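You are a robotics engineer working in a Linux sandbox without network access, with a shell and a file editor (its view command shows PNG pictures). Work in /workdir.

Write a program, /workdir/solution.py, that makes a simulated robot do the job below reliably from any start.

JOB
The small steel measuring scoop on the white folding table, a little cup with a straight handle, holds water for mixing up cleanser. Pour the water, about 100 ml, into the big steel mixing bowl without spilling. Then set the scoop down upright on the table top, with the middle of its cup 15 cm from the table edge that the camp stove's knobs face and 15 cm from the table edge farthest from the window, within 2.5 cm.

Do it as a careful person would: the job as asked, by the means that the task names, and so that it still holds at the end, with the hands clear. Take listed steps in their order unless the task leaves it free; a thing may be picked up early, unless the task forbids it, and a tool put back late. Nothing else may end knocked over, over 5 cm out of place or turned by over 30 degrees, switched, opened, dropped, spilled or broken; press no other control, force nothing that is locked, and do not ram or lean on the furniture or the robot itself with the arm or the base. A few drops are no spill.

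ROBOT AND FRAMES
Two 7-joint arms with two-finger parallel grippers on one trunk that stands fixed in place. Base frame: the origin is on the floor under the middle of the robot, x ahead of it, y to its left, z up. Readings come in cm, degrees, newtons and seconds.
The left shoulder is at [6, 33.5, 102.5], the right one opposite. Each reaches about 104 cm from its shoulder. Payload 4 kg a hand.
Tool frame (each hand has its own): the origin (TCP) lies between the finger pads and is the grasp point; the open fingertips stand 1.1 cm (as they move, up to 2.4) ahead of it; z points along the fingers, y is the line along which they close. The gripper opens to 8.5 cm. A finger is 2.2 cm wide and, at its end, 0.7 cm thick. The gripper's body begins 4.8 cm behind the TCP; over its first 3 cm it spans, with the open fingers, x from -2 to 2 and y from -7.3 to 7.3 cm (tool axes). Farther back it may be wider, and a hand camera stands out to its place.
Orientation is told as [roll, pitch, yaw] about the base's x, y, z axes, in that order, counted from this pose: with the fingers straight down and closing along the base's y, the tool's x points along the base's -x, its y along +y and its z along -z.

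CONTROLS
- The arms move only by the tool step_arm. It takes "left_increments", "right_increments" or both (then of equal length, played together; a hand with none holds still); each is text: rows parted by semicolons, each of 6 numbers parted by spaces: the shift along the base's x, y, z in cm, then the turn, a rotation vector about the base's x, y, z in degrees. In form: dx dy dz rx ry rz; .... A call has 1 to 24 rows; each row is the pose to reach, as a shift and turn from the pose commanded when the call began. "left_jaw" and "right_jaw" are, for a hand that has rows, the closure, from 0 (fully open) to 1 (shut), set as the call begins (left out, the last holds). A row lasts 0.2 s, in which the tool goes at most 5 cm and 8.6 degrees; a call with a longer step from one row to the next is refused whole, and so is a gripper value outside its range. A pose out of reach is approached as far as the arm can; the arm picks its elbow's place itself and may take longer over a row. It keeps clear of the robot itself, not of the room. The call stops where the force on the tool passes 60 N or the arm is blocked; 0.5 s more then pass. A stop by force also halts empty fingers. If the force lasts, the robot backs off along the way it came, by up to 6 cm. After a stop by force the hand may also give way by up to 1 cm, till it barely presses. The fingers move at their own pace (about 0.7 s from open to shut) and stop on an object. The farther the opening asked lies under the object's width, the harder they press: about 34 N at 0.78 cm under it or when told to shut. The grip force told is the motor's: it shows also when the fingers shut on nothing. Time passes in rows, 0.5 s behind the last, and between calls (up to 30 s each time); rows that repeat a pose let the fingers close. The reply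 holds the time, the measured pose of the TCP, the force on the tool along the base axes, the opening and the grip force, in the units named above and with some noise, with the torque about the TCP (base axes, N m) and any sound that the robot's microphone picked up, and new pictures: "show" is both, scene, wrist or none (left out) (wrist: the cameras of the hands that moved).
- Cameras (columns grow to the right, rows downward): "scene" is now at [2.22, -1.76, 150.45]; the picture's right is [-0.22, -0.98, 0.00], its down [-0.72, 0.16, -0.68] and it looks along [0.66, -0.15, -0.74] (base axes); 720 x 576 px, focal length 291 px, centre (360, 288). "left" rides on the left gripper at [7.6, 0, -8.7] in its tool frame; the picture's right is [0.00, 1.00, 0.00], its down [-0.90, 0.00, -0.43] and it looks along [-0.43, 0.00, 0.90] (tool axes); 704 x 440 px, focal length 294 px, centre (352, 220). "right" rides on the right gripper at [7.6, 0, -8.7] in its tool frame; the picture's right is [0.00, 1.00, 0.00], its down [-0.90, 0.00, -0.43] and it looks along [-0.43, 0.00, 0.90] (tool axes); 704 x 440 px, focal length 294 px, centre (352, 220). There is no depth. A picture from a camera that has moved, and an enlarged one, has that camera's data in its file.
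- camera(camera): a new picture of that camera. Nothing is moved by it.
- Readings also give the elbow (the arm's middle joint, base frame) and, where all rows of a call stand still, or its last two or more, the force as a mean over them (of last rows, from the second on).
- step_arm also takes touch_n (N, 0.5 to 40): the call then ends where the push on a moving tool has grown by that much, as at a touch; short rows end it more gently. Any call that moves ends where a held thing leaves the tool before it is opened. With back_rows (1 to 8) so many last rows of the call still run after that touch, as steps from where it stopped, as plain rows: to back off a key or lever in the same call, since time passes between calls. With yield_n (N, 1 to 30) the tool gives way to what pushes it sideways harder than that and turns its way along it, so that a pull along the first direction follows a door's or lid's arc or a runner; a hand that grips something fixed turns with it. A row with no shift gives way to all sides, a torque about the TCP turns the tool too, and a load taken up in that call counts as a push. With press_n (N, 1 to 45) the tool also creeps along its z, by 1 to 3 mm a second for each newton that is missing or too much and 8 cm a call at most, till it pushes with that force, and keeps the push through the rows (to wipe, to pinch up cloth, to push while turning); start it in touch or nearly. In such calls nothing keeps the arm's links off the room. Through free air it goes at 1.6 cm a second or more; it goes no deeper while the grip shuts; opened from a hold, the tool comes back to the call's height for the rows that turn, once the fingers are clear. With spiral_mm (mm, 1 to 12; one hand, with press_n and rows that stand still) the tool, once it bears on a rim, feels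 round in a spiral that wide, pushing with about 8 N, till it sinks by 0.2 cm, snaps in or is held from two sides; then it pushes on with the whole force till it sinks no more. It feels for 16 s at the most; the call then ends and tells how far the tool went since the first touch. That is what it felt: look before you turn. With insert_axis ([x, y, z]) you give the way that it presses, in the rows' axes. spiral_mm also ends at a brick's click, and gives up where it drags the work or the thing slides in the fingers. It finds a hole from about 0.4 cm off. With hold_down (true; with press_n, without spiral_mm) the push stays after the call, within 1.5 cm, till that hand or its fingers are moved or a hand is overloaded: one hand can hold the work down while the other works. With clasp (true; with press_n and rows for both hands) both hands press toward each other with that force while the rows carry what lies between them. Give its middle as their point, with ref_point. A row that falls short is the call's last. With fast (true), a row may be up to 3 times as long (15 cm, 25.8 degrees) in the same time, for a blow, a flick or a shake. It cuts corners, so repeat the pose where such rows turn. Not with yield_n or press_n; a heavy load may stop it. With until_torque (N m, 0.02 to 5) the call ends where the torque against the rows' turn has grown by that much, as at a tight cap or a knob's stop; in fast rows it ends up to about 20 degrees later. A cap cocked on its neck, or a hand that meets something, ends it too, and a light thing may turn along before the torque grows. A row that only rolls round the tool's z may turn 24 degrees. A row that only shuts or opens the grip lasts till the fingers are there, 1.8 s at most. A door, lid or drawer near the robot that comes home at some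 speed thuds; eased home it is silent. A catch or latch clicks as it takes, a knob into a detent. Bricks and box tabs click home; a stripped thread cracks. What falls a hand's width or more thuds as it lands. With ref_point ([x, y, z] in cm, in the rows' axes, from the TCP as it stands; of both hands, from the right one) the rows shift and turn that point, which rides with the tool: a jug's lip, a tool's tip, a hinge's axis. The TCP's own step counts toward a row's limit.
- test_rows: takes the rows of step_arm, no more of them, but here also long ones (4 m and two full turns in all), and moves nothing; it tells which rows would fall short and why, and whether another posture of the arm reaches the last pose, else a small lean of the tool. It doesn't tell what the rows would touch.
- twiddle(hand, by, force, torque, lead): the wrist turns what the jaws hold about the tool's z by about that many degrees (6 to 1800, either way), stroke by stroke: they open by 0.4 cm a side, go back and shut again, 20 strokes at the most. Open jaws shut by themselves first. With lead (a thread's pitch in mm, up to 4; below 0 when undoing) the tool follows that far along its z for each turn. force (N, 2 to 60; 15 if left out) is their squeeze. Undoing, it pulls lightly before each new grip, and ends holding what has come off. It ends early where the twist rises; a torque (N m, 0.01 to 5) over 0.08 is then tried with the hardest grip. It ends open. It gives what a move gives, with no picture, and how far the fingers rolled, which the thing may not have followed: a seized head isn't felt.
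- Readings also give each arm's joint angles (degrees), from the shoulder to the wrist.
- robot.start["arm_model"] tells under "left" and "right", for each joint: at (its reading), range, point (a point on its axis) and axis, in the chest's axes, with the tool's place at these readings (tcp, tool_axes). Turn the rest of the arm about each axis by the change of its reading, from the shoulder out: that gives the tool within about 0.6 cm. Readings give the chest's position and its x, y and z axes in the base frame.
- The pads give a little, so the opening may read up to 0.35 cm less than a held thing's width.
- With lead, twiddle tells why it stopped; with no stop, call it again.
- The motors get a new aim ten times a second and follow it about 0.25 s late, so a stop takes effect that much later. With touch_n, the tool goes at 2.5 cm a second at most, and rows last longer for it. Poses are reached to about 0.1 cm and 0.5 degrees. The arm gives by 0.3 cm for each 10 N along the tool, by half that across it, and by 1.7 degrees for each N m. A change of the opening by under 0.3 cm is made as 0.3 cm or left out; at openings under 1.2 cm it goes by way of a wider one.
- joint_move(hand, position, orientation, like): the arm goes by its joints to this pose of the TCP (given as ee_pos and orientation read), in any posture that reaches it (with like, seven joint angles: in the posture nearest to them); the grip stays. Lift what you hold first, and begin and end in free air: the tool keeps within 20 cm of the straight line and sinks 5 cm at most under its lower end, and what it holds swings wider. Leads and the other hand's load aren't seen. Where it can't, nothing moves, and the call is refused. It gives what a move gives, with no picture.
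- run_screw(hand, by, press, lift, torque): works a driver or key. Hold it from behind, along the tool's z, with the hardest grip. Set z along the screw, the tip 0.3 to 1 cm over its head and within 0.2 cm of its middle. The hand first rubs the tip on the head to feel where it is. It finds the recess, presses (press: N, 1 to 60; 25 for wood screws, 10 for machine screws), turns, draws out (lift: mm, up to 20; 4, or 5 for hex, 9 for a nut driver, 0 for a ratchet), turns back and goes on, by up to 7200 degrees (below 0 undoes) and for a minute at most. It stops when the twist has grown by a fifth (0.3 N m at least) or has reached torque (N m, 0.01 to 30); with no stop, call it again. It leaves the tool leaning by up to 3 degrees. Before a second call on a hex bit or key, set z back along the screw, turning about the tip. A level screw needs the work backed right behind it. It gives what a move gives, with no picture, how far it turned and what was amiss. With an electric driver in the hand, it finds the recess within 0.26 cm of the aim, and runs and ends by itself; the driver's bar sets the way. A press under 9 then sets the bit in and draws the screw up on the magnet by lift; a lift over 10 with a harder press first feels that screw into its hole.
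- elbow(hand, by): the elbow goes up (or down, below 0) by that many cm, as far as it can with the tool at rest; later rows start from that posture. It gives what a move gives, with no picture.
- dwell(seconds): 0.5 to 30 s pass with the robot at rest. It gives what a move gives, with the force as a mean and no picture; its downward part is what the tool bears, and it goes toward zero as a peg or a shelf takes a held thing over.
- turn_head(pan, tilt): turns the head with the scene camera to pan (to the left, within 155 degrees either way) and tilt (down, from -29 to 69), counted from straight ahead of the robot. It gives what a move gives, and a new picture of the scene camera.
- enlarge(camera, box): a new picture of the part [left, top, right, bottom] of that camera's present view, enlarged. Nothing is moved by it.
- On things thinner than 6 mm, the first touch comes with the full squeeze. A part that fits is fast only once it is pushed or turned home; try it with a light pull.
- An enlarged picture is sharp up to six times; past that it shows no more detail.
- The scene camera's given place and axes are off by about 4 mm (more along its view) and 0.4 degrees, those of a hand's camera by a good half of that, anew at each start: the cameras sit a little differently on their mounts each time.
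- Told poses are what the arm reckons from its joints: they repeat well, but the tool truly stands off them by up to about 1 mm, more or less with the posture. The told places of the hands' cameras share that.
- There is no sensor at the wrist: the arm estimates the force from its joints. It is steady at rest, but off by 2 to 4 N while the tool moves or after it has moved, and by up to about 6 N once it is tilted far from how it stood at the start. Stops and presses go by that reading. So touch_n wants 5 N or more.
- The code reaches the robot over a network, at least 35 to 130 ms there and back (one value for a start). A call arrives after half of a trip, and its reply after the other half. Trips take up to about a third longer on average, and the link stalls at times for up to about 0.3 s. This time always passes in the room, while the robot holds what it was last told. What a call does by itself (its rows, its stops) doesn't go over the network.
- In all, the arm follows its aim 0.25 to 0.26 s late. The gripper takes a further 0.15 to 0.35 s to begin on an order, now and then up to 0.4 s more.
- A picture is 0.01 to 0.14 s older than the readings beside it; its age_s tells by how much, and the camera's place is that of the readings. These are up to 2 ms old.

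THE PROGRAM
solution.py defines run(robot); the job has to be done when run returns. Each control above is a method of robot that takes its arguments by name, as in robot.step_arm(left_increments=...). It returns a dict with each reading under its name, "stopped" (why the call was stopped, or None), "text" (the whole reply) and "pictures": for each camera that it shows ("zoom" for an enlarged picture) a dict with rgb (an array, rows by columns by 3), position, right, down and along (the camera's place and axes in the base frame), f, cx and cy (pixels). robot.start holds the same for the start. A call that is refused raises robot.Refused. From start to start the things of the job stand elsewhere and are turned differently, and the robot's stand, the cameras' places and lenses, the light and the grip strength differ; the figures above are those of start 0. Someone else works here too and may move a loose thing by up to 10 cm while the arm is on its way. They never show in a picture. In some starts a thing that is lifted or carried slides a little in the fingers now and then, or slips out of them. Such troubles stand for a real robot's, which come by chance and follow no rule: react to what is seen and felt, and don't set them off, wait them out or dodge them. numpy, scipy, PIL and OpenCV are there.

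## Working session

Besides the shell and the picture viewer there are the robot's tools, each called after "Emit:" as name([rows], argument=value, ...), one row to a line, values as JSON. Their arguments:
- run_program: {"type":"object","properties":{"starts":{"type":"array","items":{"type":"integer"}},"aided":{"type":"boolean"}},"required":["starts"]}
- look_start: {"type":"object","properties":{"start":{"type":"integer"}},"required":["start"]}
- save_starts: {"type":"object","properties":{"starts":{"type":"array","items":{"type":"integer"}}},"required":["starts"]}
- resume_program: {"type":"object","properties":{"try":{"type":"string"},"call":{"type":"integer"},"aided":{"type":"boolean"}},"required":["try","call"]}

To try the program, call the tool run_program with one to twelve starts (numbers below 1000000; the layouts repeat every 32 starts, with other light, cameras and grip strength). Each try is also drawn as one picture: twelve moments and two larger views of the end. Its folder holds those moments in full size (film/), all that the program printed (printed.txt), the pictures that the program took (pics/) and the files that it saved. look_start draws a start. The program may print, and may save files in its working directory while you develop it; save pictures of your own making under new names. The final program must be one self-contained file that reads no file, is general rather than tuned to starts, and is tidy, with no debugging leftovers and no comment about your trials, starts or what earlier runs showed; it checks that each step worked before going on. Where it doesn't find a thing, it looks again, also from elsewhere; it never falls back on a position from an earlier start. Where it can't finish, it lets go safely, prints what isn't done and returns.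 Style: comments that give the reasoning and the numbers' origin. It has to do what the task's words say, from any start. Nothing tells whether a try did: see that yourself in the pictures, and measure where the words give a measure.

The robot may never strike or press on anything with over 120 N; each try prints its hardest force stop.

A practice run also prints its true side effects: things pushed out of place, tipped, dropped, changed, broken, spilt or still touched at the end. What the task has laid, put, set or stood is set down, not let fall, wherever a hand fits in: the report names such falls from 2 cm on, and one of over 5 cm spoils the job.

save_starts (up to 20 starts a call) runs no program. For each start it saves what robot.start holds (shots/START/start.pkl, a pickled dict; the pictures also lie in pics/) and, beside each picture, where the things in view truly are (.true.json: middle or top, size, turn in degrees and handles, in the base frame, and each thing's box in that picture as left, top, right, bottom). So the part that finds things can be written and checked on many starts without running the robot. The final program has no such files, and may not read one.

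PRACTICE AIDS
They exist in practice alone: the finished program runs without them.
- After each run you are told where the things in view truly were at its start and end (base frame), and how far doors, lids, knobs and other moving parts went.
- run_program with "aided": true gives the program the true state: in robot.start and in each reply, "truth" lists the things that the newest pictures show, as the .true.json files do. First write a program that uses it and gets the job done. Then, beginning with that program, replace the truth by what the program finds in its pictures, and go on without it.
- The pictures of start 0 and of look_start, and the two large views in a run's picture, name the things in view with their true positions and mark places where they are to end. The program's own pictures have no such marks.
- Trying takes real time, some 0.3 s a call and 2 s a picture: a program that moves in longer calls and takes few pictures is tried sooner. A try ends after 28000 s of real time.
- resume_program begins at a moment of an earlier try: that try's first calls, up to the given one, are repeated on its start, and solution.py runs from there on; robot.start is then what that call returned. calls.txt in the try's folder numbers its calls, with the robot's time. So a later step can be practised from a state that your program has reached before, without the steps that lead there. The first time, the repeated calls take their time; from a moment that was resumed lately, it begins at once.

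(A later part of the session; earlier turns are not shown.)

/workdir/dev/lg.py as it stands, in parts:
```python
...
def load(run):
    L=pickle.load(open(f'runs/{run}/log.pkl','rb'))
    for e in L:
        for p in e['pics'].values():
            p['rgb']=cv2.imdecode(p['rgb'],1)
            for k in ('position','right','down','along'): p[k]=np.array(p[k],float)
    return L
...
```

```bash
cd /workdir && python3 dev/an.py 021
```

```text
021_start40 t 92.8 goal err 0.1 tilt 0 slide (0.2, 1) grip (50, 71) |  15.2  15.0  The water is in the bowl. 
021_start41 t 89.8 goal err 0.2 tilt 0 slide (0.1, 1) grip (60, 155) |  15.0  15.1  The water is in the bowl. 
021_start42 t 90.0 goal err 0.6 tilt 0 slide (0.2, 0) grip (58, 155) |  14.9  14.9  The water is in the bowl. 
021_start43 t 174.1 goal err 0.4 tilt 0 slide (11.3, -1) grip (53, 54) |  15.1  14.8  The scoop slipped out of the fingers 2 time(s); water may have been spilt. The scoop was emptied over the bowl, but the water could not be seen in it. 
     27 do_round/pour STOP stopped in row 9 (right hand): the held thing left the tool; the commanded pose is now the
     63 do_round/pour STOP stopped in row 10 (right hand): the held thing left the tool; the commanded pose is now th
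021_start44 t 94.4 goal err 0.5 tilt 0 slide (0.5, 0) grip (61, 155) |  15.1  15.3  The water is in the bowl. 
021_start46 t 88.9 goal err 0.4 tilt 0 slide (0.4, 1) grip (64, 154) |  14.9  15.2  The water is in the bowl. 
021_start47 t 121.2 goal err 0.7 tilt 0 slide (5.7, 0) grip (59, 155) |  15.3  15.4  The scoop slipped out of the fingers 1 time(s); water may have been spilt. The water is in the bowl. 
     20 do_round/raise_scoop/carry STOP stopped in row 10 (right hand): the held thing left the tool; the commanded pose is now th
021_start48 t 91.5 goal err 0.8 tilt 0 slide (0.3, -1) grip (55, 54) |  14.6  15.2  The water is in the bowl. 
021_start49 t 92.2 goal err 0.7 tilt 0 slide (0.2, -1) grip (54, 55) |  14.7  15.2  The water is in the bowl. 
021_start50 t 92.5 goal err 34.1 tilt 0 slide (9.7, -1) grip (54, 54) | Stopped: no upright scoop was found The scoop slipped out of the fingers 1 time(s); water may have been spilt. The scoop was emptied over the bowl, but the water could not be seen in it. Not done: the
     33 do_round/pour STOP stopped in row 10 (right hand): the held thing left the tool; the commanded pose is now th
021_start51 t 91.0 goal err 0.3 tilt 0 slide (0.2, -1) grip (55, 59) |  15.1  15.0  The water is in the bowl. 
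021_start64 t 93.9 goal err 0.5 tilt 0 slide (0.2, 3) grip (65, 155) |  14.7  15.0  The water is in the bowl. 
```

```bash
cd /workdir && python3 dev/an.py 021_start43 v | cut -c1-220; python3 dev/an.py 021_start50 v | cut -c1-220
```

```text
0 start  0.0 [ 42.9 -16.6 113.7] w 8.51 ([52.4, 12.5, 76.6], 0, 74.0) None 
1 step_a park_left_arm 3.1 [ 42.9 -16.6 113.7] w 8.51 ([52.4, 12.5, 76.6], 0, 74.0) None 
2 turn_h find_table 4.3 [ 42.9 -16.6 113.7] w 8.51 ([52.4, 12.5, 76.6], 0, 74.0) None 
3 joint_ find_table/go_overlook 11.7 [ 53.2 -10.1 110.9] w 8.51 ([52.4, 12.5, 76.6], 0, 74.0) None 
4 camera find_table 11.7 [ 53.2 -10.1 110.9] w 8.51 ([52.4, 12.5, 76.6], 0, 74.0) None 
5 joint_ survey/go_overlook 12.8 [ 55.2  -9.6 110.9] w 8.51 ([52.4, 12.5, 76.6], 0, 74.0) None 
6 camera survey 12.8 [ 55.2  -9.6 110.9] w 8.51 ([52.4, 12.5, 76.6], 0, 74.0) None 
7 enlarg survey 12.8 [ 55.2  -9.6 110.9] w 8.51 ([52.4, 12.5, 76.6], 0, 74.0) None 
8 test_r do_round/pick_up/slide_in/choose_grip 12.8 [ 55.2  -9.6 110.9] w 8.51 ([52.4, 12.5, 76.6], 0, 74.0) None 
9 step_a do_round/pick_up/slide_in 16.7 [54.3  4.  90.1] w 8.51 ([52.4, 12.5, 76.6], 0, 74.0) None 
10 camera do_round/pick_up/slide_in 16.7 [54.3  4.  90.1] w 8.51 ([52.4, 12.5, 76.6], 0, 74.0) None 
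11 step_a do_round/pick_up/slide_in 19.5 [54.8  6.  81.1] w 8.51 ([52.4, 12.5, 76.6], 0, 74.0) None 
12 camera do_round/pick_up/slide_in 19.5 [54.8  6.  81.1] w 8.51 ([52.4, 12.5, 76.6], 0, 74.0) None 
13 step_a do_round/pick_up/slide_in 20.8 [54.8  6.  81.3] w 8.51 ([52.4, 12.5, 76.6], 0, 74.0) None 
14 step_a do_round/pick_up/slide_in 24.2 [55.3  9.2 76.7] w 8.51 ([52.4, 12.5, 76.6], 0, 74.0) None 
15 camera do_round/pick_up/slide_in 24.2 [55.3  9.2 76.7] w 8.51 ([52.4, 12.5, 76.6], 0, 74.0) None 
16 step_a do_round/pick_up/tighten 26.4 [55.3  9.2 76.8] w 7.7 ([52.3, 12.6, 76.6], 0, 74.0) ([1.9, -0.1, -2.2], 53) 
17 camera do_round/pick_up/check_hold 26.4 [55.3  9.2 76.8] w 7.7 ([52.3, 12.6, 76.6], 0, 74.0) ([1.9, -0.1, -2.2], 53) 
18 step_a do_round/pick_up/carry 28.4 [55.4  9.2 78.2] w 7.7 ([52.4, 12.5, 78.1], 1, 75.5) ([1.8, -0.1, -2.2], 54) 
19 camera do_round/pick_up/check_hold 28.4 [55.4  9.2 78.2] w 7.7 ([52.4, 12.5, 78.1], 1, 75.5) ([1.8, -0.1, -2.2], 54) 
20 step_a do_round/raise_scoop/carry 32.8 [55.3  9.2 86. ] w 7.7 ([52.3, 12.6, 85.9], 1, 83.2) ([1.8, -0.1, -2.2], 54) 
21 camera do_round/raise_scoop/check_hold 32.8 [55.3  9.2 86. ] w 7.7 ([52.3, 12.6, 85.9], 1, 83.2) ([1.8, -0.1, -2.2], 54) 
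22 step_a do_round/pour/go_over_bowl/carry 38.4 [ 67.9 -19.6  86.1] w 7.62 ([69.8, -15.6, 85.8], 5, 82.5) ([1.8, -0.1, -2.2], 54) 
23 camera do_round/pour/go_over_bowl/check_hold 38.4 [ 67.9 -19.6  86.1] w 7.62 ([69.8, -15.6, 85.8], 5, 82.5) ([1.8, -0.1, -2.2], 54) 
24 test_r do_round/pour/plan_pour 38.4 [ 67.9 -19.6  86.1] w 7.62 ([69.8, -15.6, 85.8], 5, 82.5) ([1.9, -0.1, -2.3], 49) 
25 step_a do_round/pour 40.8 [ 70.5 -15.6  85.8] w 7.62 ([72.4, -11.6, 85.8], 1, 83.1) ([1.9, -0.1, -2.3], 49) 
26 step_a do_round/pour 46.2 [ 71.6 -13.2  87.9] w 7.62 ([75.3, -10.9, 88.2], 47, 82.8) ([1.9, -0.1, -2.3], 49) 
27 step_a do_round/pour 48.4 [ 72.6 -13.3  87.8] w 7.44 ([75.8, -11.3, 77.1], 10, 73.1) ([1.9, -0.1, -2.3], 49) stopped in row 9 (right hand):
28 dwell do_round/pour 50.5 [ 72.5 -13.2  87.8] w 7.44 ([76.0, -11.4, 77.0], 9, 73.1) ([1.9, -0.1, -2.3], 49) 
29 step_a do_round/pour/check_hold/feel_hold/tighten 51.7 [ 72.5 -13.2  87.8] w 7.1 ([76.0, -11.4, 77.0], 8, 73.1) ([1.9, -0.1, -2.3], 49) 
30 step_a do_round/pour/check_hold/feel_hold/tighten 52.9 [ 72.5 -13.2  87.8] w 6.85 ([76.0, -11.4, 77.0], 8, 73.1) ([1.9, -0.1, -2.3], 49) 
31 step_a let_go 54.5 [ 72.5 -13.2  87.8] w 8.51 ([76.0, -11.4, 77.0], 8, 73.1) ([1.9, -0.1, -2.3], 49) 
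32 step_a let_go/back_out 57.3 [ 69.5 -18.   94.9] w 8.51 ([76.0, -11.4, 77.0], 8, 73.1) None 
33 step_a survey/go_overlook 58.5 [ 69.6 -18.1  99. ] w 8.51 ([76.0, -11.4, 77.0], 8, 73.1) None 
34 joint_ survey/go_overlook 61.8 [ 51.   -5.4 110.9] w 8.51 ([76.0, -11.4, 77.0], 8, 73.1) None 
35 camera survey 61.8 [ 51.   -5.4 110.9] w 8.51 ([76.0, -11.4, 77.0], 8, 73.1) None 
36 enlarg survey 61.8 [ 51.   -5.4 110.9] w 8.51 ([76.0, -11.4, 77.0], 8, 73.1) None 
37 enlarg survey 61.8 [ 51.   -5.4 110.9] w 8.51 ([76.0, -11.4, 77.0], 8, 73.1) None 
38 test_r do_round/pick_up/slide_in/choose_grip 61.8 [ 51.   -5.4 110.9] w 8.51 ([76.0, -11.4, 77.0], 8, 73.1) None 
39 step_a do_round/pick_up/slide_in 66.7 [ 70.8 -17.5  89.4] w 8.51 ([76.0, -11.4, 77.0], 8, 73.1) None 
40 camera do_round/pick_up/slide_in 66.7 [ 70.8 -17.5  89.4] w 8.51 ([76.0, -11.4, 77.0], 8, 73.1) None 
41 step_a do_round/pick_up/slide_in 69.3 [ 71. -15.  81.] w 8.51 ([76.0, -11.4, 77.0], 8, 73.1) None 
42 camera do_round/pick_up/slide_in 69.3 [ 71. -15.  81.] w 8.51 ([76.0, -11.4, 77.0], 8, 73.1) None 
43 step_a do_round/pick_up/slide_in 70.6 [ 71.2 -14.8  81. ] w 8.51 ([76.0, -11.4, 77.0], 8, 73.1) None 
44 step_a do_round/pick_up/slide_in 74.0 [ 72.1 -11.   77.1] w 8.51 ([76.1, -11.2, 77.0], 8, 73.1) None 
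45 camera do_round/pick_up/slide_in 74.0 [ 72.1 -11.   77.1] w 8.51 ([76.1, -11.2, 77.0], 8, 73.1) None 
46 step_a do_round/pick_up/tighten 76.0 [ 72.2 -11.   77.1] w 7.7 ([76.4, -10.8, 77.4], 7, 74.1) ([2.0, -0.0, -2.1], 45) 
47 camera do_round/pick_up/check_hold 76.0 [ 72.2 -11.   77.1] w 7.7 ([76.4, -10.8, 77.4], 7, 74.1) ([2.0, -0.0, -2.1], 45) 
48 step_a do_round/pick_up/carry 78.1 [ 72.2 -10.8  78.5] w 7.7 ([76.4, -10.7, 78.8], 9, 75.4) ([2.5, -0.0, -2.2], 43) 
49 camera do_round/pick_up/check_hold 78.1 [ 72.2 -10.8  78.5] w 7.7 ([76.4, -10.7, 78.9], 9, 75.4) ([2.5, -0.0, -2.2], 43) 
50 step_a do_round/raise_scoop/carry 82.2 [ 72.3 -10.6  85.7] w 7.7 ([76.4, -10.6, 86.0], 12, 82.5) ([2.6, -0.0, -2.0], 40) 
51 camera do_round/raise_scoop/check_hold 82.2 [ 72.3 -10.6  85.7] w 7.7 ([76.5, -10.6, 86.0], 12, 82.5) ([2.6, -0.0, -2.0], 40) 
52 step_a do_round/pour/go_over_bowl/carry 87.5 [ 65.6 -19.3  85.6] w 7.7 ([67.7, -23.0, 85.7], 3, 82.6) ([2.4, -0.0, -2.4], 50) 
53 camera do_round/pour/go_over_bowl/check_hold 87.5 [ 65.6 -19.3  85.6] w 7.7 ([67.7, -23.0, 85.7], 3, 82.6) ([2.4, -0.0, -2.4], 50) 
54 test_r do_round/pour/plan_pour 87.5 [ 65.6 -19.3  85.6] w 7.7 ([67.7, -23.0, 85.7], 3, 82.6) ([2.2, -0.0, -1.9], 47) 
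55 step_a do_round/pour 90.2 [ 71.1 -20.7  86. ] w 7.7 ([73.2, -24.4, 86.2], 5, 82.9) ([2.2, -0.0, -1.9], 47) 
56 step_a do_round/pour 95.5 [ 73.2 -22.2  88.1] w 7.7 ([76.9, -23.5, 89.7], 40, 82.6) ([2.2, -0.0, -1.9], 47) 
57 step_a do_round/pour 101.5 [ 74.7 -20.5  88.3] w 7.55 ([78.1, -18.7, 90.4], 77, 82.1) ([2.2, -0.0, -1.9], 47) 
58 step_a do_round/pour 105.7 [ 74.2 -18.3  90.8] w 7.55 ([76.2, -14.8, 92.5], 105, 84.3) ([2.2, -0.0, -1.9], 47) 
59 dwell do_round/pour 107.8 [ 74.3 -18.3  90.7] w 7.58 ([76.2, -14.8, 92.5], 104, 84.3) ([2.2, -0.0, -1.9], 47) 
60 camera do_round/pour/check_hold 107.8 [ 74.3 -18.3  90.7] w 7.58 ([76.2, -14.8, 92.5], 104, 84.3) ([2.2, -0.0, -1.9], 47) 
61 step_a do_round/pour 109.2 [ 74.3 -18.4  90.8] w 7.58 ([76.2, -14.9, 92.5], 104, 84.3) ([2.5, -0.0, -2.4], 49) 
62 step_a do_round/pour 114.8 [ 72.9 -22.4  87.9] w 7.55 ([76.6, -23.8, 89.7], 35, 82.9) ([2.5, -0.0, -2.4], 49) 
63 step_a do_round/pour 117.8 [ 71.  -20.7  86.1] w 8.1 ([74.2, -23.9, 77.0], 0, 74.4) ([2.5, -0.0, -2.4], 49) stopped in row 10 (right hand)
64 dwell do_round/pour/ensure 118.9 [ 71.  -20.7  86.1] w 7.4 ([74.2, -23.9, 77.0], 0, 74.4) ([2.5, -0.0, -2.4], 49) 
65 step_a do_round/pour/ensure/feel_hold/tighten 120.1 [ 71.  -20.7  86.1] w 7.07 ([74.2, -23.9, 77.0], 0, 74.4) ([2.5, -0.0, -2.4], 49) 
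66 step_a do_round/pour/ensure/feel_hold/tighten 121.3 [ 71.  -20.7  86.1] w 6.81 ([74.2, -23.9, 77.0], 0, 74.4) ([2.5, -0.0, -2.4], 49) 
67 step_a let_go 122.9 [ 71.  -20.7  86.1] w 8.47 ([74.2, -23.9, 77.0], 0, 74.4) ([2.5, -0.0, -2.4], 49) 
68 step_a let_go/back_out 125.7 [ 65.  -22.1  92.7] w 8.47 ([74.2, -23.9, 77.0], 0, 74.4) None 
69 step_a survey/go_overlook 127.3 [ 65.  -22.1  99.1] w 8.47 ([74.2, -23.9, 77.0], 0, 74.4) None 
70 joint_ survey/go_overlook 130.8 [ 51.   -5.4 110.9] w 8.47 ([74.2, -23.9, 77.0], 0, 74.4) None 
71 camera survey 130.8 [ 51.   -5.4 110.9] w 8.47 ([74.2, -23.9, 77.0], 0, 74.4) None 
72 enlarg survey 130.8 [ 51.   -5.4 110.9] w 8.47 ([74.2, -23.9, 77.0], 0, 74.4) None 
73 enlarg survey 130.8 [ 51.   -5.4 110.9] w 8.47 ([74.2, -23.9, 77.0], 0, 74.4) None 
74 test_r do_round/pick_up/slide_in/choose_grip 130.8 [ 51.   -5.4 110.9] w 8.47 ([74.2, -23.9, 77.0], 0, 74.4) None 
75 step_a do_round/pick_up/slide_in 135.7 [ 69.5 -22.8  92. ] w 8.47 ([74.2, -23.9, 77.0], 0, 74.4) None 
76 camera do_round/pick_up/slide_in 135.7 [ 69.5 -22.8  92. ] w 8.47 ([74.2, -23.9, 77.0], 0, 74.4) None 
77 step_a do_round/pick_up/slide_in 138.5 [ 69.6 -22.3  82.5] w 8.47 ([74.2, -23.9, 77.0], 0, 74.4) None 
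78 camera do_round/pick_up/slide_in 138.5 [ 69.6 -22.3  82.5] w 8.47 ([74.2, -23.9, 77.0], 0, 74.4) None 
79 step_a do_round/pick_up/slide_in 139.8 [ 69.4 -22.1  82.5] w 8.47 ([74.2, -23.9, 77.0], 0, 74.4) None 
80 step_a do_round/pick_up/slide_in 143.2 [ 70.1 -21.6  77.1] w 8.47 ([74.2, -23.9, 77.0], 0, 74.4) None 
81 camera do_round/pick_up/slide_in 143.2 [ 70.1 -21.6  77.1] w 8.47 ([74.2, -23.9, 77.0], 0, 74.4) None 
82 step_a do_round/pick_up/tighten 145.5 [ 70.1 -21.6  77.1] w 7.84 ([74.1, -23.7, 77.1], 0, 74.4) ([1.0, -0.0, -2.9], 81) 
83 camera do_round/pick_up/check_hold 145.5 [ 70.1 -21.6  77.1] w 7.84 ([74.1, -23.7, 77.1], 0, 74.4) ([1.0, -0.0, -2.9], 81) 
84 step_a do_round/pick_up/carry 148.1 [ 70.2 -21.7  78.6] w 7.84 ([73.8, -23.8, 77.1], 9, 73.3) ([1.1, -0.0, -2.9], 81) 
85 camera do_round/pick_up/check_hold 148.1 [ 70.2 -21.7  78.6] w 7.84 ([73.8, -23.8, 77.1], 9, 73.3) ([1.1, -0.0, -2.9], 81) 
86 step_a do_round/raise_scoop/carry 152.9 [ 70.4 -21.4  87.3] w 7.77 ([74.2, -23.6, 86.1], 3, 83.0) ([0.8, -0.0, -1.4], 71) 
87 camera do_round/raise_scoop/check_hold 152.9 [ 70.4 -21.4  87.3] w 7.77 ([74.2, -23.6, 86.1], 3, 83.0) ([0.8, -0.0, -1.4], 71) 
88 step_a do_round/set_down/carry 158.0 [48.5 13.3 87.5] w 7.77 ([52.8, 12.1, 86.4], 3, 83.4) ([1.0, -0.0, -1.1], 71) 
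89 camera do_round/set_down/check_hold 158.0 [48.5 13.3 87.5] w 7.77 ([52.8, 12.1, 86.4], 3, 83.4) ([1.0, -0.0, -1.1], 71) 
90 step_a do_round/set_down/stand_at/carry 160.3 [48.7 13.4 81.6] w 7.77 ([53.0, 12.1, 80.5], 3, 77.5) ([0.9, -0.0, -1.3], 71) 
91 camera do_round/set_down/stand_at/check_hold 160.3 [48.7 13.4 81.6] w 7.77 ([53.0, 12.1, 80.5], 3, 77.5) ([0.9, -0.0, -1.3], 71) 
92 step_a do_round/set_down/stand_at/carry 161.9 [48.7 13.5 79.3] w 7.77 ([52.9, 12.2, 78.1], 3, 75.1) ([0.8, -0.0, -1.2], 71) 
93 camera do_round/set_down/stand_at/check_hold 161.9 [48.7 13.5 79.3] w 7.77 ([52.9, 12.2, 78.2], 3, 75.1) ([0.8, -0.0, -1.2], 71) 
94 step_a do_round/set_down/stand_at 165.6 [48.8 13.5 77.6] w 7.77 ([53.0, 12.1, 76.6], 1, 73.9) ([0.8, -0.0, -1.3], 71) stopped in row 13 (right hand)
95 step_a do_round/set_down/stand_at/let_go 167.2 [48.7 13.5 77.6] w 8.51 ([52.9, 12.1, 76.6], 0, 74.0) ([0.8, -0.0, -1.3], 71) 
96 step_a do_round/set_down/stand_at/let_go/back_out 169.9 [46.7 11.3 86.2] w 8.51 ([52.9, 12.1, 76.6], 0, 74.0) None 
97 step_a survey/go_overlook 171.9 [46.7 11.3 99. ] w 8.51 ([52.9, 12.1, 76.6], 0, 74.0) None 
98 joint_ survey/go_overlook 174.1 [ 51.   -5.5 111. ] w 8.51 ([52.9, 12.1, 76.6], 0, 74.0) None 
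99 camera survey 174.1 [ 51.   -5.5 111. ] w 8.51 ([52.9, 12.1, 76.6], 0, 74.0) None 
100 enlarg survey 174.1 [ 51.   -5.5 111. ] w 8.51 ([52.9, 12.1, 76.6], 0, 74.0) None 
101 enlarg survey 174.1 [ 51.   -5.5 111. ] w 8.51 ([52.9, 12.1, 76.6], 0, 74.0) None 
021_start43 t 174.1 goal err 0.4 tilt 0 slide (11.3, -1) grip (53, 54) |  15.1  14.8  The scoop slipped out of the fingers 2 time(s); water may have been spilt. The scoop was emptied over the bowl, but the water could no
     27 do_round/pour STOP stopped in row 9 (right hand): the held thing left the tool; the commanded pose is now the
     63 do_round/pour STOP stopped in row 10 (right hand): the held thing left the tool; the commanded pose is now th
0 start  0.0 [ 44.  -13.2 111.6] w 8.52 ([45.7, 12.7, 76.6], 0, 74.0) None 
1 step_a park_left_arm 4.9 [ 44.  -13.2 111.6] w 8.52 ([45.7, 12.7, 76.6], 0, 74.0) None 
2 turn_h find_table 6.2 [ 44.  -13.2 111.6] w 8.52 ([45.7, 12.7, 76.6], 0, 74.0) None 
3 joint_ find_table/go_overlook 13.2 [ 59.6  -9.6 110.9] w 8.52 ([45.7, 12.7, 76.6], 0, 74.0) None 
4 camera find_table 13.2 [ 59.6  -9.6 110.9] w 8.52 ([45.7, 12.7, 76.6], 0, 74.0) None 
5 joint_ survey/go_overlook 14.4 [ 62.2  -9.8 110.9] w 8.52 ([45.7, 12.7, 76.6], 0, 74.0) None 
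6 camera survey 14.4 [ 62.2  -9.8 110.9] w 8.52 ([45.7, 12.7, 76.6], 0, 74.0) None 
7 enlarg survey 14.4 [ 62.2  -9.8 110.9] w 8.52 ([45.7, 12.7, 76.6], 0, 74.0) None 
8 test_r do_round/pick_up/slide_in/choose_grip 14.4 [ 62.2  -9.8 110.9] w 8.52 ([45.7, 12.7, 76.6], 0, 74.0) None 
9 step_a do_round/pick_up/slide_in 18.6 [47.4  4.  90.1] w 8.52 ([45.7, 12.7, 76.6], 0, 74.0) None 
10 camera do_round/pick_up/slide_in 18.6 [47.4  4.  90.1] w 8.52 ([45.7, 12.7, 76.6], 0, 74.0) None 
11 step_a do_round/pick_up/slide_in 21.4 [48.1  6.2 81.2] w 8.52 ([45.7, 12.7, 76.6], 0, 74.0) None 
12 camera do_round/pick_up/slide_in 21.4 [48.1  6.2 81.2] w 8.52 ([45.7, 12.7, 76.6], 0, 74.0) None 
13 step_a do_round/pick_up/slide_in 22.7 [48.1  6.2 81.2] w 8.52 ([45.7, 12.7, 76.6], 0, 74.0) None 
14 step_a do_round/pick_up/slide_in 26.1 [48.6  9.4 76.7] w 8.52 ([45.7, 12.7, 76.6], 0, 74.0) None 
15 camera do_round/pick_up/slide_in 26.1 [48.6  9.4 76.7] w 8.52 ([45.7, 12.7, 76.6], 0, 74.0) None 
16 step_a do_round/pick_up/tighten 28.1 [48.6  9.4 76.7] w 7.72 ([45.7, 12.7, 76.6], 0, 74.0) ([1.8, 0.1, -2.4], 54) 
17 camera do_round/pick_up/check_hold 28.1 [48.6  9.4 76.7] w 7.72 ([45.7, 12.7, 76.6], 0, 74.0) ([1.8, 0.1, -2.4], 54) 
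18 step_a do_round/pick_up/carry 30.0 [48.6  9.5 78.2] w 7.72 ([45.6, 12.8, 78.1], 2, 75.3) ([1.9, 0.1, -2.3], 53) 
19 camera do_round/pick_up/check_hold 30.0 [48.6  9.5 78.2] w 7.72 ([45.6, 12.8, 78.1], 2, 75.3) ([1.9, 0.1, -2.3], 53) 
20 step_a do_round/raise_scoop/carry 34.4 [48.6  9.4 86. ] w 7.72 ([45.7, 12.7, 85.9], 2, 83.1) ([1.9, 0.1, -2.2], 53) 
21 camera do_round/raise_scoop/check_hold 34.4 [48.6  9.4 86. ] w 7.72 ([45.7, 12.7, 85.9], 2, 83.1) ([1.9, 0.1, -2.2], 53) 
22 step_a do_round/pour/go_over_bowl/carry 40.2 [ 73.  -17.6  86. ] w 7.68 ([74.6, -13.6, 85.5], 9, 81.7) ([1.9, 0.1, -2.2], 53) 
23 camera do_round/pour/go_over_bowl/check_hold 40.2 [ 73.  -17.6  86. ] w 7.68 ([74.6, -13.6, 85.5], 9, 81.7) ([1.9, 0.1, -2.2], 53) 
24 test_r do_round/pour/plan_pour 40.2 [ 73.  -17.6  86. ] w 7.68 ([74.6, -13.6, 85.5], 9, 81.7) ([1.9, 0.1, -2.1], 43) 
25 step_a do_round/pour 43.0 [ 76.5 -13.8  86. ] w 7.68 ([78.1, -9.9, 86.0], 2, 83.2) ([1.9, 0.1, -2.1], 43) 
26 step_a do_round/pour 48.3 [ 77.5 -11.6  87.9] w 7.68 ([81.0, -9.2, 88.4], 44, 82.8) ([1.9, 0.1, -2.1], 43) 
27 step_a do_round/pour 53.7 [ 79.6 -12.6  88.2] w 7.68 ([83.8, -12.2, 88.9], 80, 83.3) ([1.9, 0.1, -2.1], 43) 
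28 step_a do_round/pour 57.9 [ 80.2 -14.6  90.2] w 7.64 ([84.2, -16.2, 90.7], 106, 85.0) ([1.9, 0.1, -2.1], 43) 
29 dwell do_round/pour 60.0 [ 80.2 -14.6  90.2] w 7.64 ([84.2, -16.1, 90.7], 106, 85.0) ([1.9, 0.1, -2.1], 43) 
30 camera do_round/pour/check_hold 60.0 [ 80.2 -14.6  90.2] w 7.64 ([84.2, -16.1, 90.7], 106, 85.0) ([1.9, 0.1, -2.1], 43) 
31 step_a do_round/pour 61.5 [ 80.2 -14.6  90.2] w 7.64 ([84.2, -16.1, 90.7], 106, 85.0) ([2.0, 0.1, -2.2], 43) 
32 step_a do_round/pour 66.9 [ 77.3 -11.8  87.8] w 7.56 ([81.0, -9.5, 88.6], 36, 83.2) ([2.0, 0.1, -2.2], 43) 
33 step_a do_round/pour 69.9 [ 76.4 -13.7  86. ] w 7.4 ([80.0, -11.2, 77.2], 5, 74.1) ([2.0, 0.1, -2.2], 43) stopped in row 10 (right hand)
34 dwell do_round/pour/ensure 71.0 [ 76.5 -13.7  86. ] w 7.44 ([79.7, -11.2, 77.0], 0, 74.4) ([2.0, 0.1, -2.2], 43) 
35 step_a do_round/pour/ensure/feel_hold/tighten 72.2 [ 76.5 -13.7  86. ] w 7.16 ([79.7, -11.2, 77.0], 0, 74.4) ([2.0, 0.1, -2.2], 43) 
36 step_a do_round/pour/ensure/feel_hold/tighten 73.5 [ 76.5 -13.7  86. ] w 6.84 ([79.7, -11.2, 77.0], 0, 74.4) ([2.0, 0.1, -2.2], 43) 
37 step_a let_go 75.3 [ 76.5 -13.7  86. ] w 8.52 ([79.7, -11.2, 77.0], 0, 74.4) ([2.0, 0.1, -2.2], 43) 
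38 step_a let_go/back_out 78.1 [ 70.  -15.2  92.2] w 8.52 ([79.7, -11.2, 77.0], 0, 74.4) None 
39 step_a survey/go_overlook 79.5 [ 70.  -15.3  99. ] w 8.52 ([79.7, -11.2, 77.0], 0, 74.4) None 
40 joint_ survey/go_overlook 83.0 [ 57.9  -5.6 110.9] w 8.52 ([79.7, -11.2, 77.0], 0, 74.4) None 
41 camera survey 83.0 [ 57.9  -5.6 110.9] w 8.52 ([79.7, -11.2, 77.0], 0, 74.4) None 
42 enlarg survey 83.0 [ 57.9  -5.6 110.9] w 8.52 ([79.7, -11.2, 77.0], 0, 74.4) None 
43 enlarg survey 83.0 [ 57.9  -5.6 110.9] w 8.52 ([79.7, -11.2, 77.0], 0, 74.4) None 
44 enlarg survey 83.0 [ 57.9  -5.6 110.9] w 8.52 ([79.7, -11.2, 77.0], 0, 74.4) None 
45 joint_ survey/go_overlook 85.9 [ 49.4   2.9 110.9] w 8.52 ([79.7, -11.2, 77.0], 0, 74.4) None 
46 camera survey 85.9 [ 49.4   2.9 110.9] w 8.52 ([79.7, -11.2, 77.0], 0, 74.4) None 
47 enlarg survey 85.9 [ 49.4   2.9 110.9] w 8.52 ([79.7, -11.2, 77.0], 0, 74.4) None 
48 enlarg survey 85.9 [ 49.4   2.9 110.9] w 8.52 ([79.7, -11.2, 77.0], 0, 74.4) None 
49 enlarg survey 85.9 [ 49.4   2.9 110.9] w 8.52 ([79.7, -11.2, 77.0], 0, 74.4) None 
50 joint_ survey/go_overlook 89.6 [ 68.6 -16.2 110.9] w 8.52 ([79.7, -11.2, 77.0], 0, 74.4) None 
51 camera survey 89.6 [ 68.6 -16.2 110.9] w 8.52 ([79.7, -11.2, 77.0], 0, 74.4) None 
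52 enlarg survey 89.6 [ 68.6 -16.2 110.9] w 8.52 ([79.7, -11.2, 77.0], 0, 74.4) None 
53 enlarg survey 89.6 [ 68.6 -16.2 110.9] w 8.52 ([79.7, -11.2, 77.0], 0, 74.4) None 
54 enlarg survey 89.6 [ 68.6 -16.2 110.9] w 8.52 ([79.7, -11.2, 77.0], 0, 74.4) None 
55 joint_ give_up/go_overlook 92.5 [ 57.9  -5.6 110.9] w 8.52 ([79.7, -11.2, 77.0], 0, 74.4) None 
021_start50 t 92.5 goal err 34.1 tilt 0 slide (9.7, -1) grip (54, 54) | Stopped: no upright scoop was found The scoop slipped out of the fingers 1 time(s); water may have been spilt. The scoop was emptied over the bowl, 
     33 do_round/pour STOP stopped in row 10 (right hand): the held thing left the tool; the commanded pose is now th
```

View /workdir/runs/021_start43/film.png

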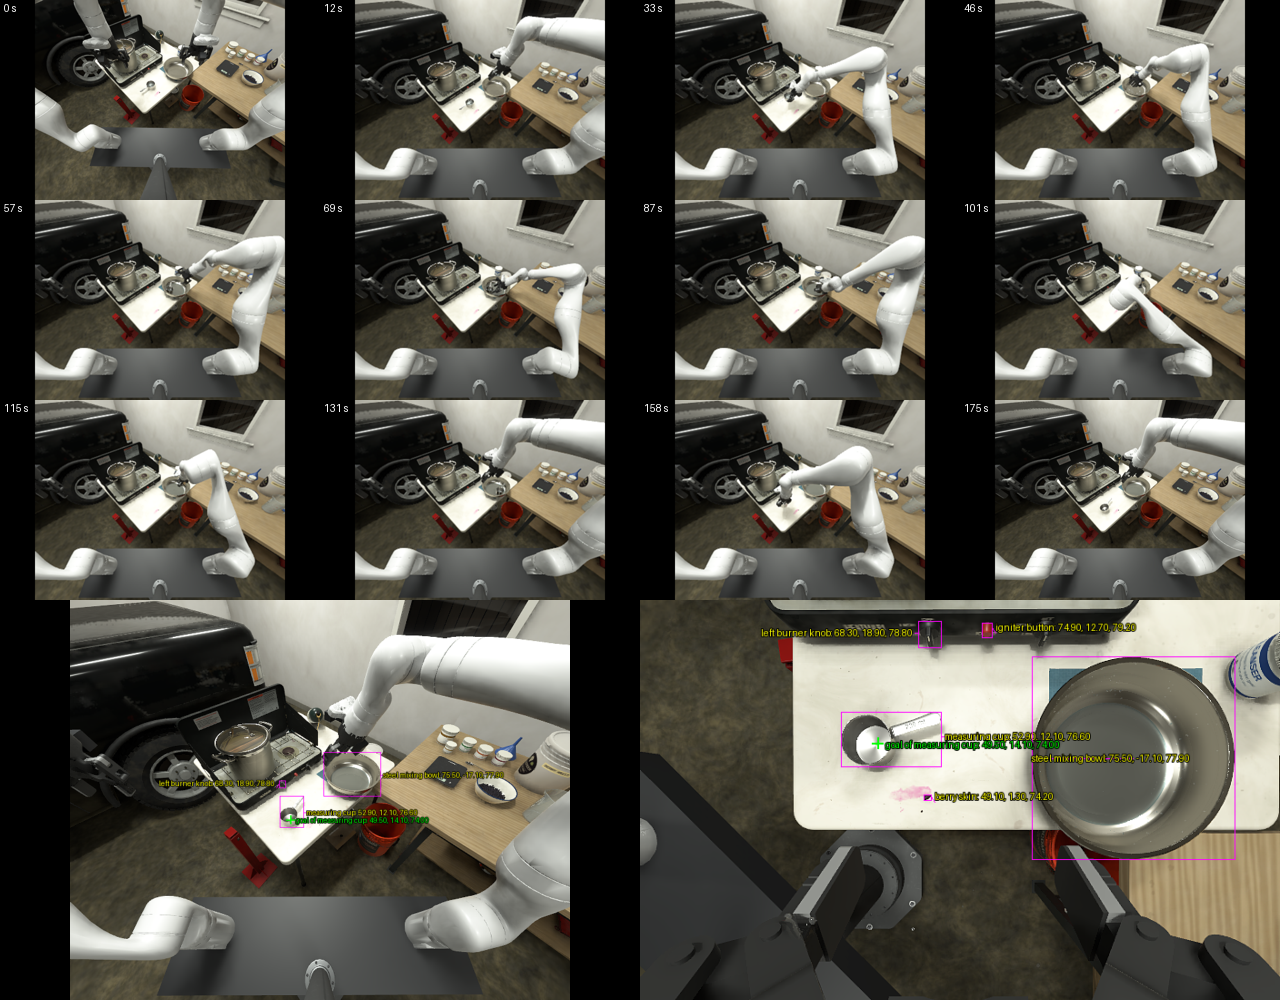

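```bash
cd /workdir && cat > dev/gf.py <<'E'
import sys,glob,pickle,numpy as np; sys.path.insert(0,'dev')
from per import tool_pose
for pat in sys.argv[1:]:
  for r in sorted(glob.glob('runs/'+pat)):
    L=pickle.load(open(r+'/log.pkl','rb')); s=''
    for i,e in enumerate(L):
        if e.get('right_ee_pos') and e['name'] in('step_arm','dwell') and (e.get('state') or {}).get('hold'):
            t=e['tag'].split('/'); t=[x for x in t if x not in('do_round','carry')]
            s+=f" {i}{t[-1][:4]}:{e['right_gripper_width']:.2f}/{e['right_grasp_force']:.0f}"+('!' if e.get('stopped') and 'left the' in e['stopped'] else '')
    print(r[5:],s,'\n')
E
python3 dev/gf.py '021_*' '019_start4' '019_start38' '020_*'
```

```text
021_start40  16tigh:7.71/18 18pick:7.71/18 20rais:7.71/18 22go_o:7.68/17 25pour:7.68/17 26pour:7.68/16 27pour:7.68/16 28pour:7.68/15 29pour:7.68/16 31pour:7.68/16 32pour:7.68/16 33pour:7.68/16 34pour:7.68/16 36set_:7.60/16 38stan:7.60/16 40stan:7.60/17 42stan:7.60/16 43let_:8.51/0 

021_start41  16tigh:7.78/16 18pick:7.78/16 20rais:7.78/16 22go_o:7.78/16 25pour:7.78/17 26pour:7.78/16 27pour:7.78/16 28pour:7.78/16 29pour:7.78/16 31pour:7.78/15 32pour:7.78/15 33pour:7.78/16 34pour:7.78/16 36set_:7.78/16 38stan:7.78/16 40stan:7.78/15 42stan:7.78/16 43let_:8.53/0 

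021_start42  16tigh:7.72/18 18pick:7.72/18 20rais:7.72/18 22go_o:7.72/18 25pour:7.72/17 26pour:7.72/17 27pour:7.72/16 28pour:7.72/16 29pour:7.72/17 31pour:7.72/16 32pour:7.72/17 33pour:7.72/16 34pour:7.72/16 36set_:7.72/16 38stan:7.72/17 40stan:7.72/16 42stan:7.72/17 43let_:8.52/0 

021_start43  16tigh:7.70/18 18pick:7.70/18 20rais:7.70/18 22go_o:7.62/16 25pour:7.62/17 26pour:7.62/19 27pour:7.44/0! 28pour:7.44/0 29tigh:7.10/0 30tigh:6.85/0 31let_:8.51/0 46tigh:7.70/17 48pick:7.70/18 50rais:7.70/18 52go_o:7.70/18 55pour:7.70/18 56pour:7.70/18 57pour:7.55/32 58pour:7.55/31 59pour:7.58/31 61pour:7.58/31 62pour:7.55/31 63pour:8.10/2! 64ensu:7.40/0 65tigh:7.07/0 66tigh:6.81/0 67let_:8.47/0 82tigh:7.84/18 84pick:7.84/18 86rais:7.77/19 88set_:7.77/18 90stan:7.77/18 92stan:7.77/19 94stan:7.77/17 95let_:8.51/0 

021_start44  16tigh:7.74/18 18pick:7.71/18 20rais:7.74/18 22go_o:7.68/19 25pour:7.68/18 26pour:7.68/18 27pour:7.68/18 28pour:7.68/18 29pour:7.68/18 31pour:7.68/18 32pour:7.68/18 33pour:7.68/18 34pour:7.68/18 36set_:7.68/18 38stan:7.68/18 40stan:7.68/18 42stan:7.68/19 43let_:8.51/0 

021_start46  16tigh:7.76/19 18pick:7.76/19 20rais:7.76/18 22go_o:7.76/19 25pour:7.76/19 26pour:7.76/18 27pour:7.76/18 28pour:7.76/17 29pour:7.76/17 31pour:7.76/16 32pour:7.76/17 33pour:7.76/17 34pour:7.76/17 36set_:7.68/16 38stan:7.68/16 40stan:7.68/16 42stan:7.68/16 43let_:8.52/0 

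021_start47  16tigh:7.78/19 18pick:7.78/19 20rais:7.45/0! 21ensu:7.45/0 22tigh:7.13/0 23tigh:6.84/0 24let_:8.53/0 38tigh:7.78/20 40pick:7.78/20 42rais:7.78/20 44go_o:7.78/19 47pour:7.78/19 48pour:7.78/19 49pour:7.78/18 50pour:7.78/18 51pour:7.78/18 53pour:7.78/18 54pour:7.70/17 55pour:7.70/18 56pour:7.70/17 58set_:7.67/16 60stan:7.67/16 62stan:7.67/16 64stan:7.67/17 65let_:8.53/0 

021_start48  16tigh:7.75/18 18pick:7.75/18 20rais:7.75/18 22go_o:7.75/18 25pour:7.75/18 26pour:7.75/17 27pour:7.75/17 28pour:7.75/17 29pour:7.75/17 31pour:7.75/17 32pour:7.75/17 33pour:7.75/17 34pour:7.75/17 36set_:7.75/17 38stan:7.75/17 40stan:7.75/17 42stan:7.75/17 43let_:8.53/0 

021_start49  16tigh:7.72/17 18pick:7.72/16 20rais:7.72/16 22go_o:7.72/16 25pour:7.72/16 26pour:7.72/18 27pour:7.72/17 28pour:7.72/16 29pour:7.72/17 31pour:7.72/17 32pour:7.72/17 33pour:7.72/17 34pour:7.72/16 36set_:7.72/16 38stan:7.72/16 40stan:7.72/16 42stan:7.72/16 43let_:8.53/0 

021_start50  16tigh:7.72/17 18pick:7.72/16 20rais:7.72/17 22go_o:7.68/19 25pour:7.68/19 26pour:7.68/19 27pour:7.68/18 28pour:7.64/20 29pour:7.64/20 31pour:7.64/21 32pour:7.56/41 33pour:7.40/0! 34ensu:7.44/0 35tigh:7.16/0 36tigh:6.84/0 37let_:8.52/0 

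021_start51  16tigh:7.76/19 18pick:7.76/19 20rais:7.76/19 22go_o:7.76/19 25pour:7.76/19 26pour:7.76/19 27pour:7.76/18 28pour:7.76/18 29pour:7.76/18 31pour:7.76/18 32pour:7.76/18 33pour:7.76/18 34pour:7.76/18 36set_:7.76/17 38stan:7.76/18 40stan:7.76/18 42stan:7.76/18 43let_:8.51/0 

021_start64  16tigh:7.72/18 18pick:7.72/18 20rais:7.72/18 22go_o:7.72/18 25pour:7.72/18 26pour:7.72/18 27pour:7.72/17 28pour:7.72/18 29pour:7.72/17 31pour:7.72/18 32pour:7.72/17 33pour:7.72/17 34pour:7.72/17 36set_:7.72/17 38stan:7.72/17 40stan:7.72/17 42stan:7.75/17 43let_:8.53/0 

019_start4  16tigh:7.72/21 18pick:7.72/20 20rais:7.72/20 22go_o:7.68/19 25pour:7.68/20 26pour:7.68/19 27pour:7.68/18 28pour:7.68/19 29pour:7.68/18 31pour:7.68/19 32pour:7.68/19 33pour:7.52/14 34pour:7.44/0! 35ensu:7.44/0 36tigh:7.16/0 37tigh:6.84/0 38let_:8.53/0 

019_start38  16tigh:7.77/18 18pick:7.77/18 20rais:7.37/0! 21ensu:7.37/0 22tigh:7.04/0 23tigh:6.75/0 24let_:8.51/0 39tigh:7.81/18 41pick:7.77/18 43rais:7.33/0! 44ensu:7.33/0 45tigh:7.00/0 46let_:8.51/0 61tigh:7.81/18 63pick:7.77/18 65rais:7.77/18 67go_o:7.77/17 70pour:7.77/17 71pour:7.72/18 72pour:7.77/18 73pour:7.77/18 74pour:7.77/18 76pour:7.77/17 77pour:7.77/18 78pour:7.77/17 79pour:7.77/17 81set_:7.68/17 83stan:7.68/16 85stan:7.68/17 87stan:7.68/17 88let_:8.51/0 

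020_start4  16tigh:7.88/17 18pick:7.88/17 20rais:7.88/17 22set_:7.44/0! 23ensu:7.44/0 24tigh:7.12/0 25tigh:6.84/0 26let_:8.53/0 
```

```bash
cd /workdir && cat > dev/tmp1.py <<'E'
import sys,pickle,numpy as np,cv2; sys.path.insert(0,'dev')
from per import tool_pose
ims=[]
for r,idx in (('021_start43',(17,21,23,53,60,83)),('021_start50',(17,21,23,30)),('021_start48',(21,30))):
    L=pickle.load(open('runs/'+r+'/log.pkl','rb'))
    for i in idx:
        p=L[i]['pics']['right']; im=cv2.imdecode(p['rgb'],1)[:,:,::-1].copy()
        im=im[60:440,120:584].copy()
        cv2.putText(im,f'{r[4:]} {i}',(5,20),0,0.7,(0,255,255),2); ims.append(im)
    print(L[23]['T']['measuring cup'])
rows=[np.hstack(ims[k:k+4]) for k in range(0,12,4)]
cv2.imwrite('dev/v_wedge.png',np.vstack(rows))
E
python3 dev/tmp1.py
```

```text
{'name': 'measuring cup', 'centre': [69.8, -15.6, 85.8], 'size': [16.5, 7.8, 5.2], 'yaw': 68.0, 'tilt': 5, 'foot_top_z': [82.5, 89.2], 'handles': [[71.8, -11.0, 87.9]]}
{'name': 'measuring cup', 'centre': [74.6, -13.6, 85.5], 'size': [16.5, 7.8, 5.2], 'yaw': 68.0, 'tilt': 9, 'foot_top_z': [81.7, 89.4], 'handles': [[76.7, -9.0, 87.4]]}
{'name': 'measuring cup', 'centre': [73.6, -18.4, 86.3], 'size': [16.5, 7.8, 5.2], 'yaw': 64.0, 'tilt': 1, 'foot_top_z': [83.6, 89.0], 'handles': [[75.6, -14.0, 88.8]]}
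```

View /workdir/dev/v_wedge.png

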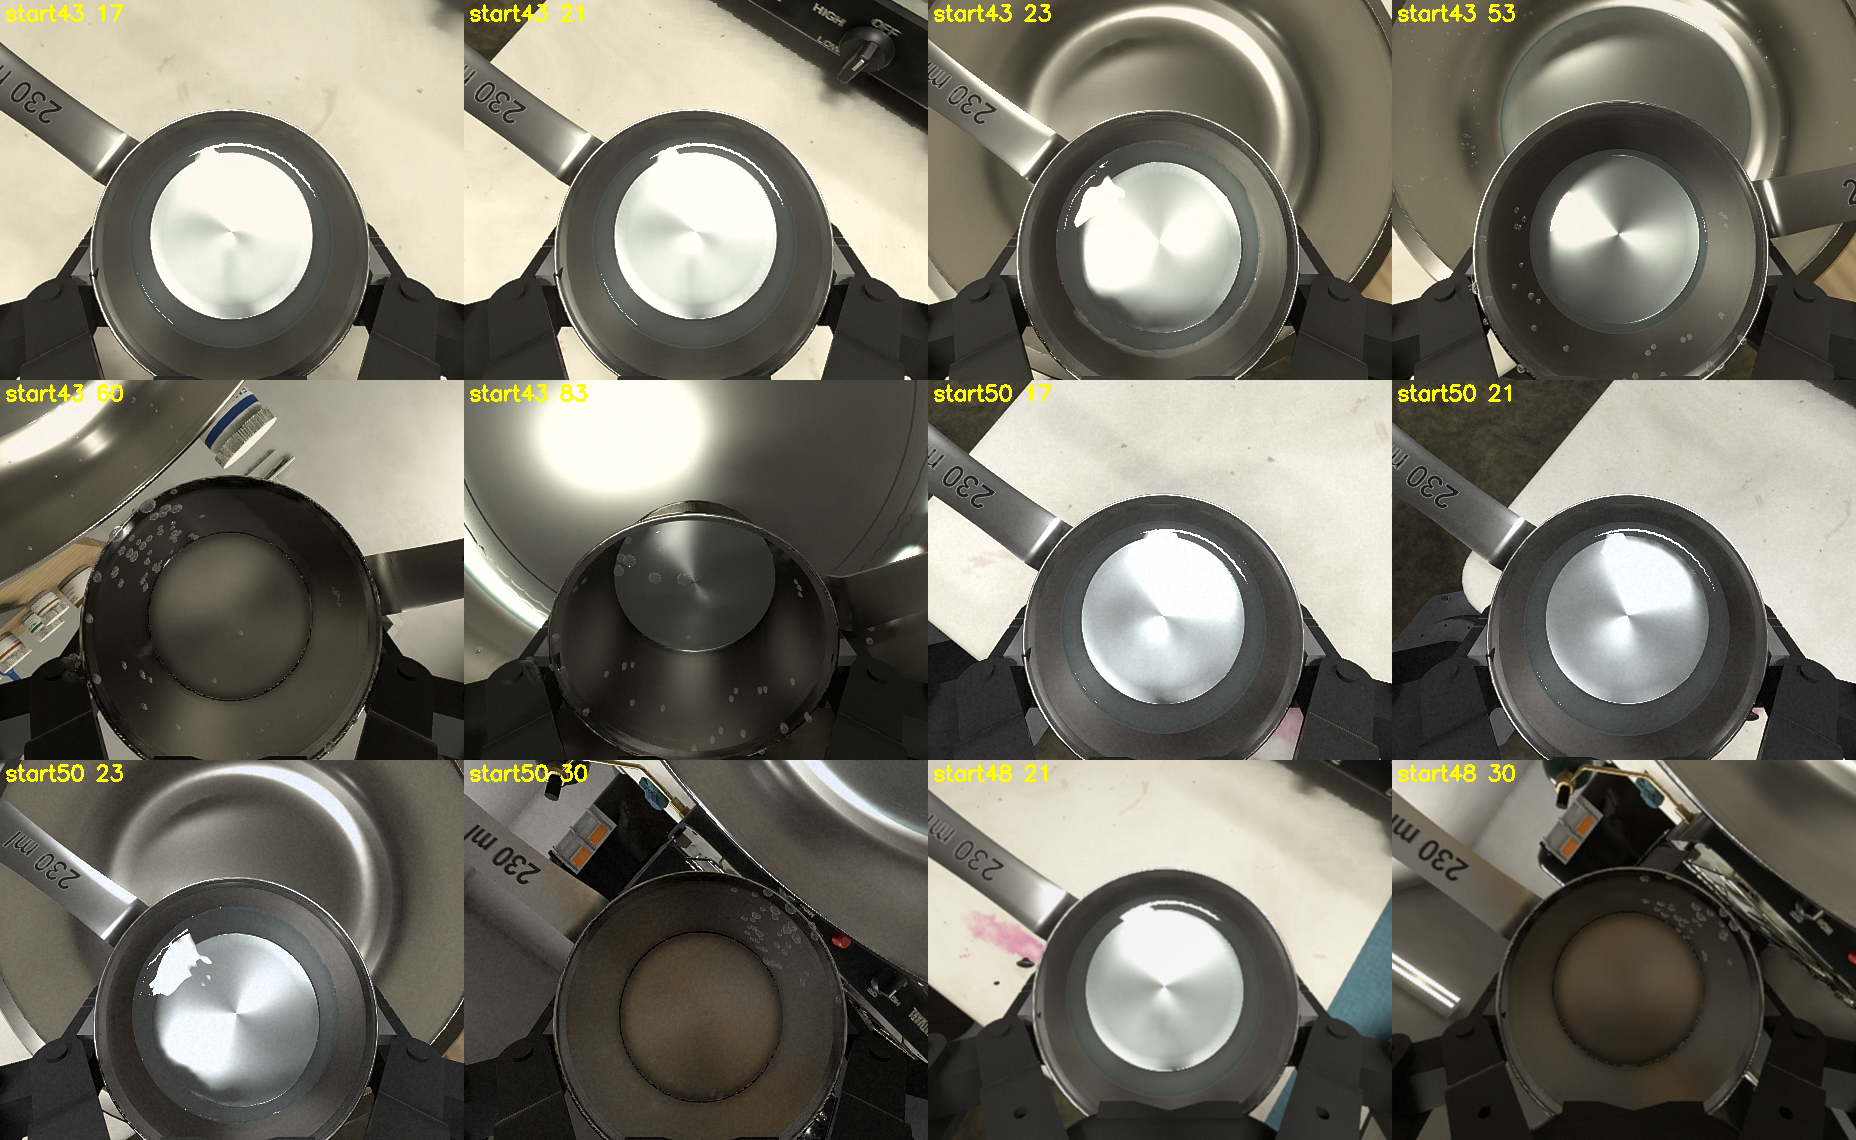

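```bash
cd /workdir && printf 'def run(robot):\n    robot.dwell(seconds=0.5)\n' > solution.py && sed -n 18,50p runs/019_start38/calls.txt | cut -c1-110
```

```text
18 30.9 s step_arm
19 31.0 s camera
20 36.0 s step_arm
21 37.1 s dwell
22 38.3 s step_arm
23 39.5 s step_arm
24 41.1 s step_arm
25 44.0 s step_arm
26 45.0 s step_arm
27 50.3 s joint_move
28 50.4 s camera
29 51.0 s enlarge
30 51.3 s enlarge
31 51.8 s test_rows
32 54.4 s step_arm
33 54.5 s camera
34 57.1 s step_arm
35 57.2 s camera
36 58.6 s step_arm
37 62.0 s step_arm
38 62.0 s camera
39 64.1 s step_arm
40 64.2 s camera
41 66.2 s step_arm
42 66.3 s camera
43 70.0 s step_arm
44 71.1 s dwell
45 72.3 s step_arm
46 74.0 s step_arm
47 76.8 s step_arm
48 78.1 s step_arm
49 81.6 s joint_move
50 81.7 s camera
```

Emit:
resume_program(try="019_start38", call=48)

```text
start 38: the program ran to its end; ended at 79 s after 1 calls; force stops 0; side effects: spilled 44 ml or g; something was spilt; measuring cup was let fall 3 cm into its place; picture: runs/022_start38/film.png
truly, at the start (base frame, cm): measuring cup middle [57.8, -5.5, 76.6], turned 135.0 degrees; steel mixing bowl middle [78.1, -24.1, 77.9], turned -38.0 degrees; glass pot lid middle [75.9, 27.4, 103.9], turned -97.0 degrees; left burner knob middle [68.3, 11.9, 78.8], turned to 0.0 degrees (shut 0.0, open 160.0); berry skin middle [49.1, -5.8, 74.2], turned -5.0 degrees; stock pot middle [75.9, 27.2, 92.0], turned -45.0 degrees; igniter button middle [74.9, 5.7, 79.2], slid to -0.0 (shut 0.0, open 0.6)
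truly, at the end (base frame, cm): measuring cup middle [57.3, -11.5, 76.6], turned 162.0 degrees; steel mixing bowl middle [78.1, -24.1, 77.9], turned -38.0 degrees; berry skin middle [49.0, -5.8, 74.2], turned -6.0 degrees; igniter button middle [74.9, 5.7, 79.2], slid to -0.0 (shut 0.0, open 0.6); left burner knob middle [68.3, 11.9, 78.8], turned to 0.0 degrees (shut 0.0, open 160.0); right burner knob middle [81.1, -0.9, 78.8], turned to 0.0 degrees (shut 0.0, open 160.0); shop towel middle [81.2, -23.4, 74.0], its own corners [[62.8, -22.7, 74.0], [81.9, -41.8, 74.2], [99.6, -24.1, 74.1], [80.5, -5.1, 74.1]], 100% lying open; glass pot lid middle [75.9, 27.4, 103.9], turned -97.0 degrees; stock pot middle [75.9, 27.2, 92.0], turned -45.0 degrees; stove grate middle [82.9, 20.3, 81.4], turned -45.0 degrees
truly, parts that move: left burner knob turns from 0 (shut) to 160 (open) degrees: 0 at the start, 0 to 0 on the way, 0 at the end; igniter button slides from 0 (shut) to 6 (open) mm: -0 at the start, -0 to -0 on the way, -0 at the end; right burner knob turns from 0 (shut) to 160 (open) degrees: 0 at the start, 0 to 0 on the way, 0 at the end
```

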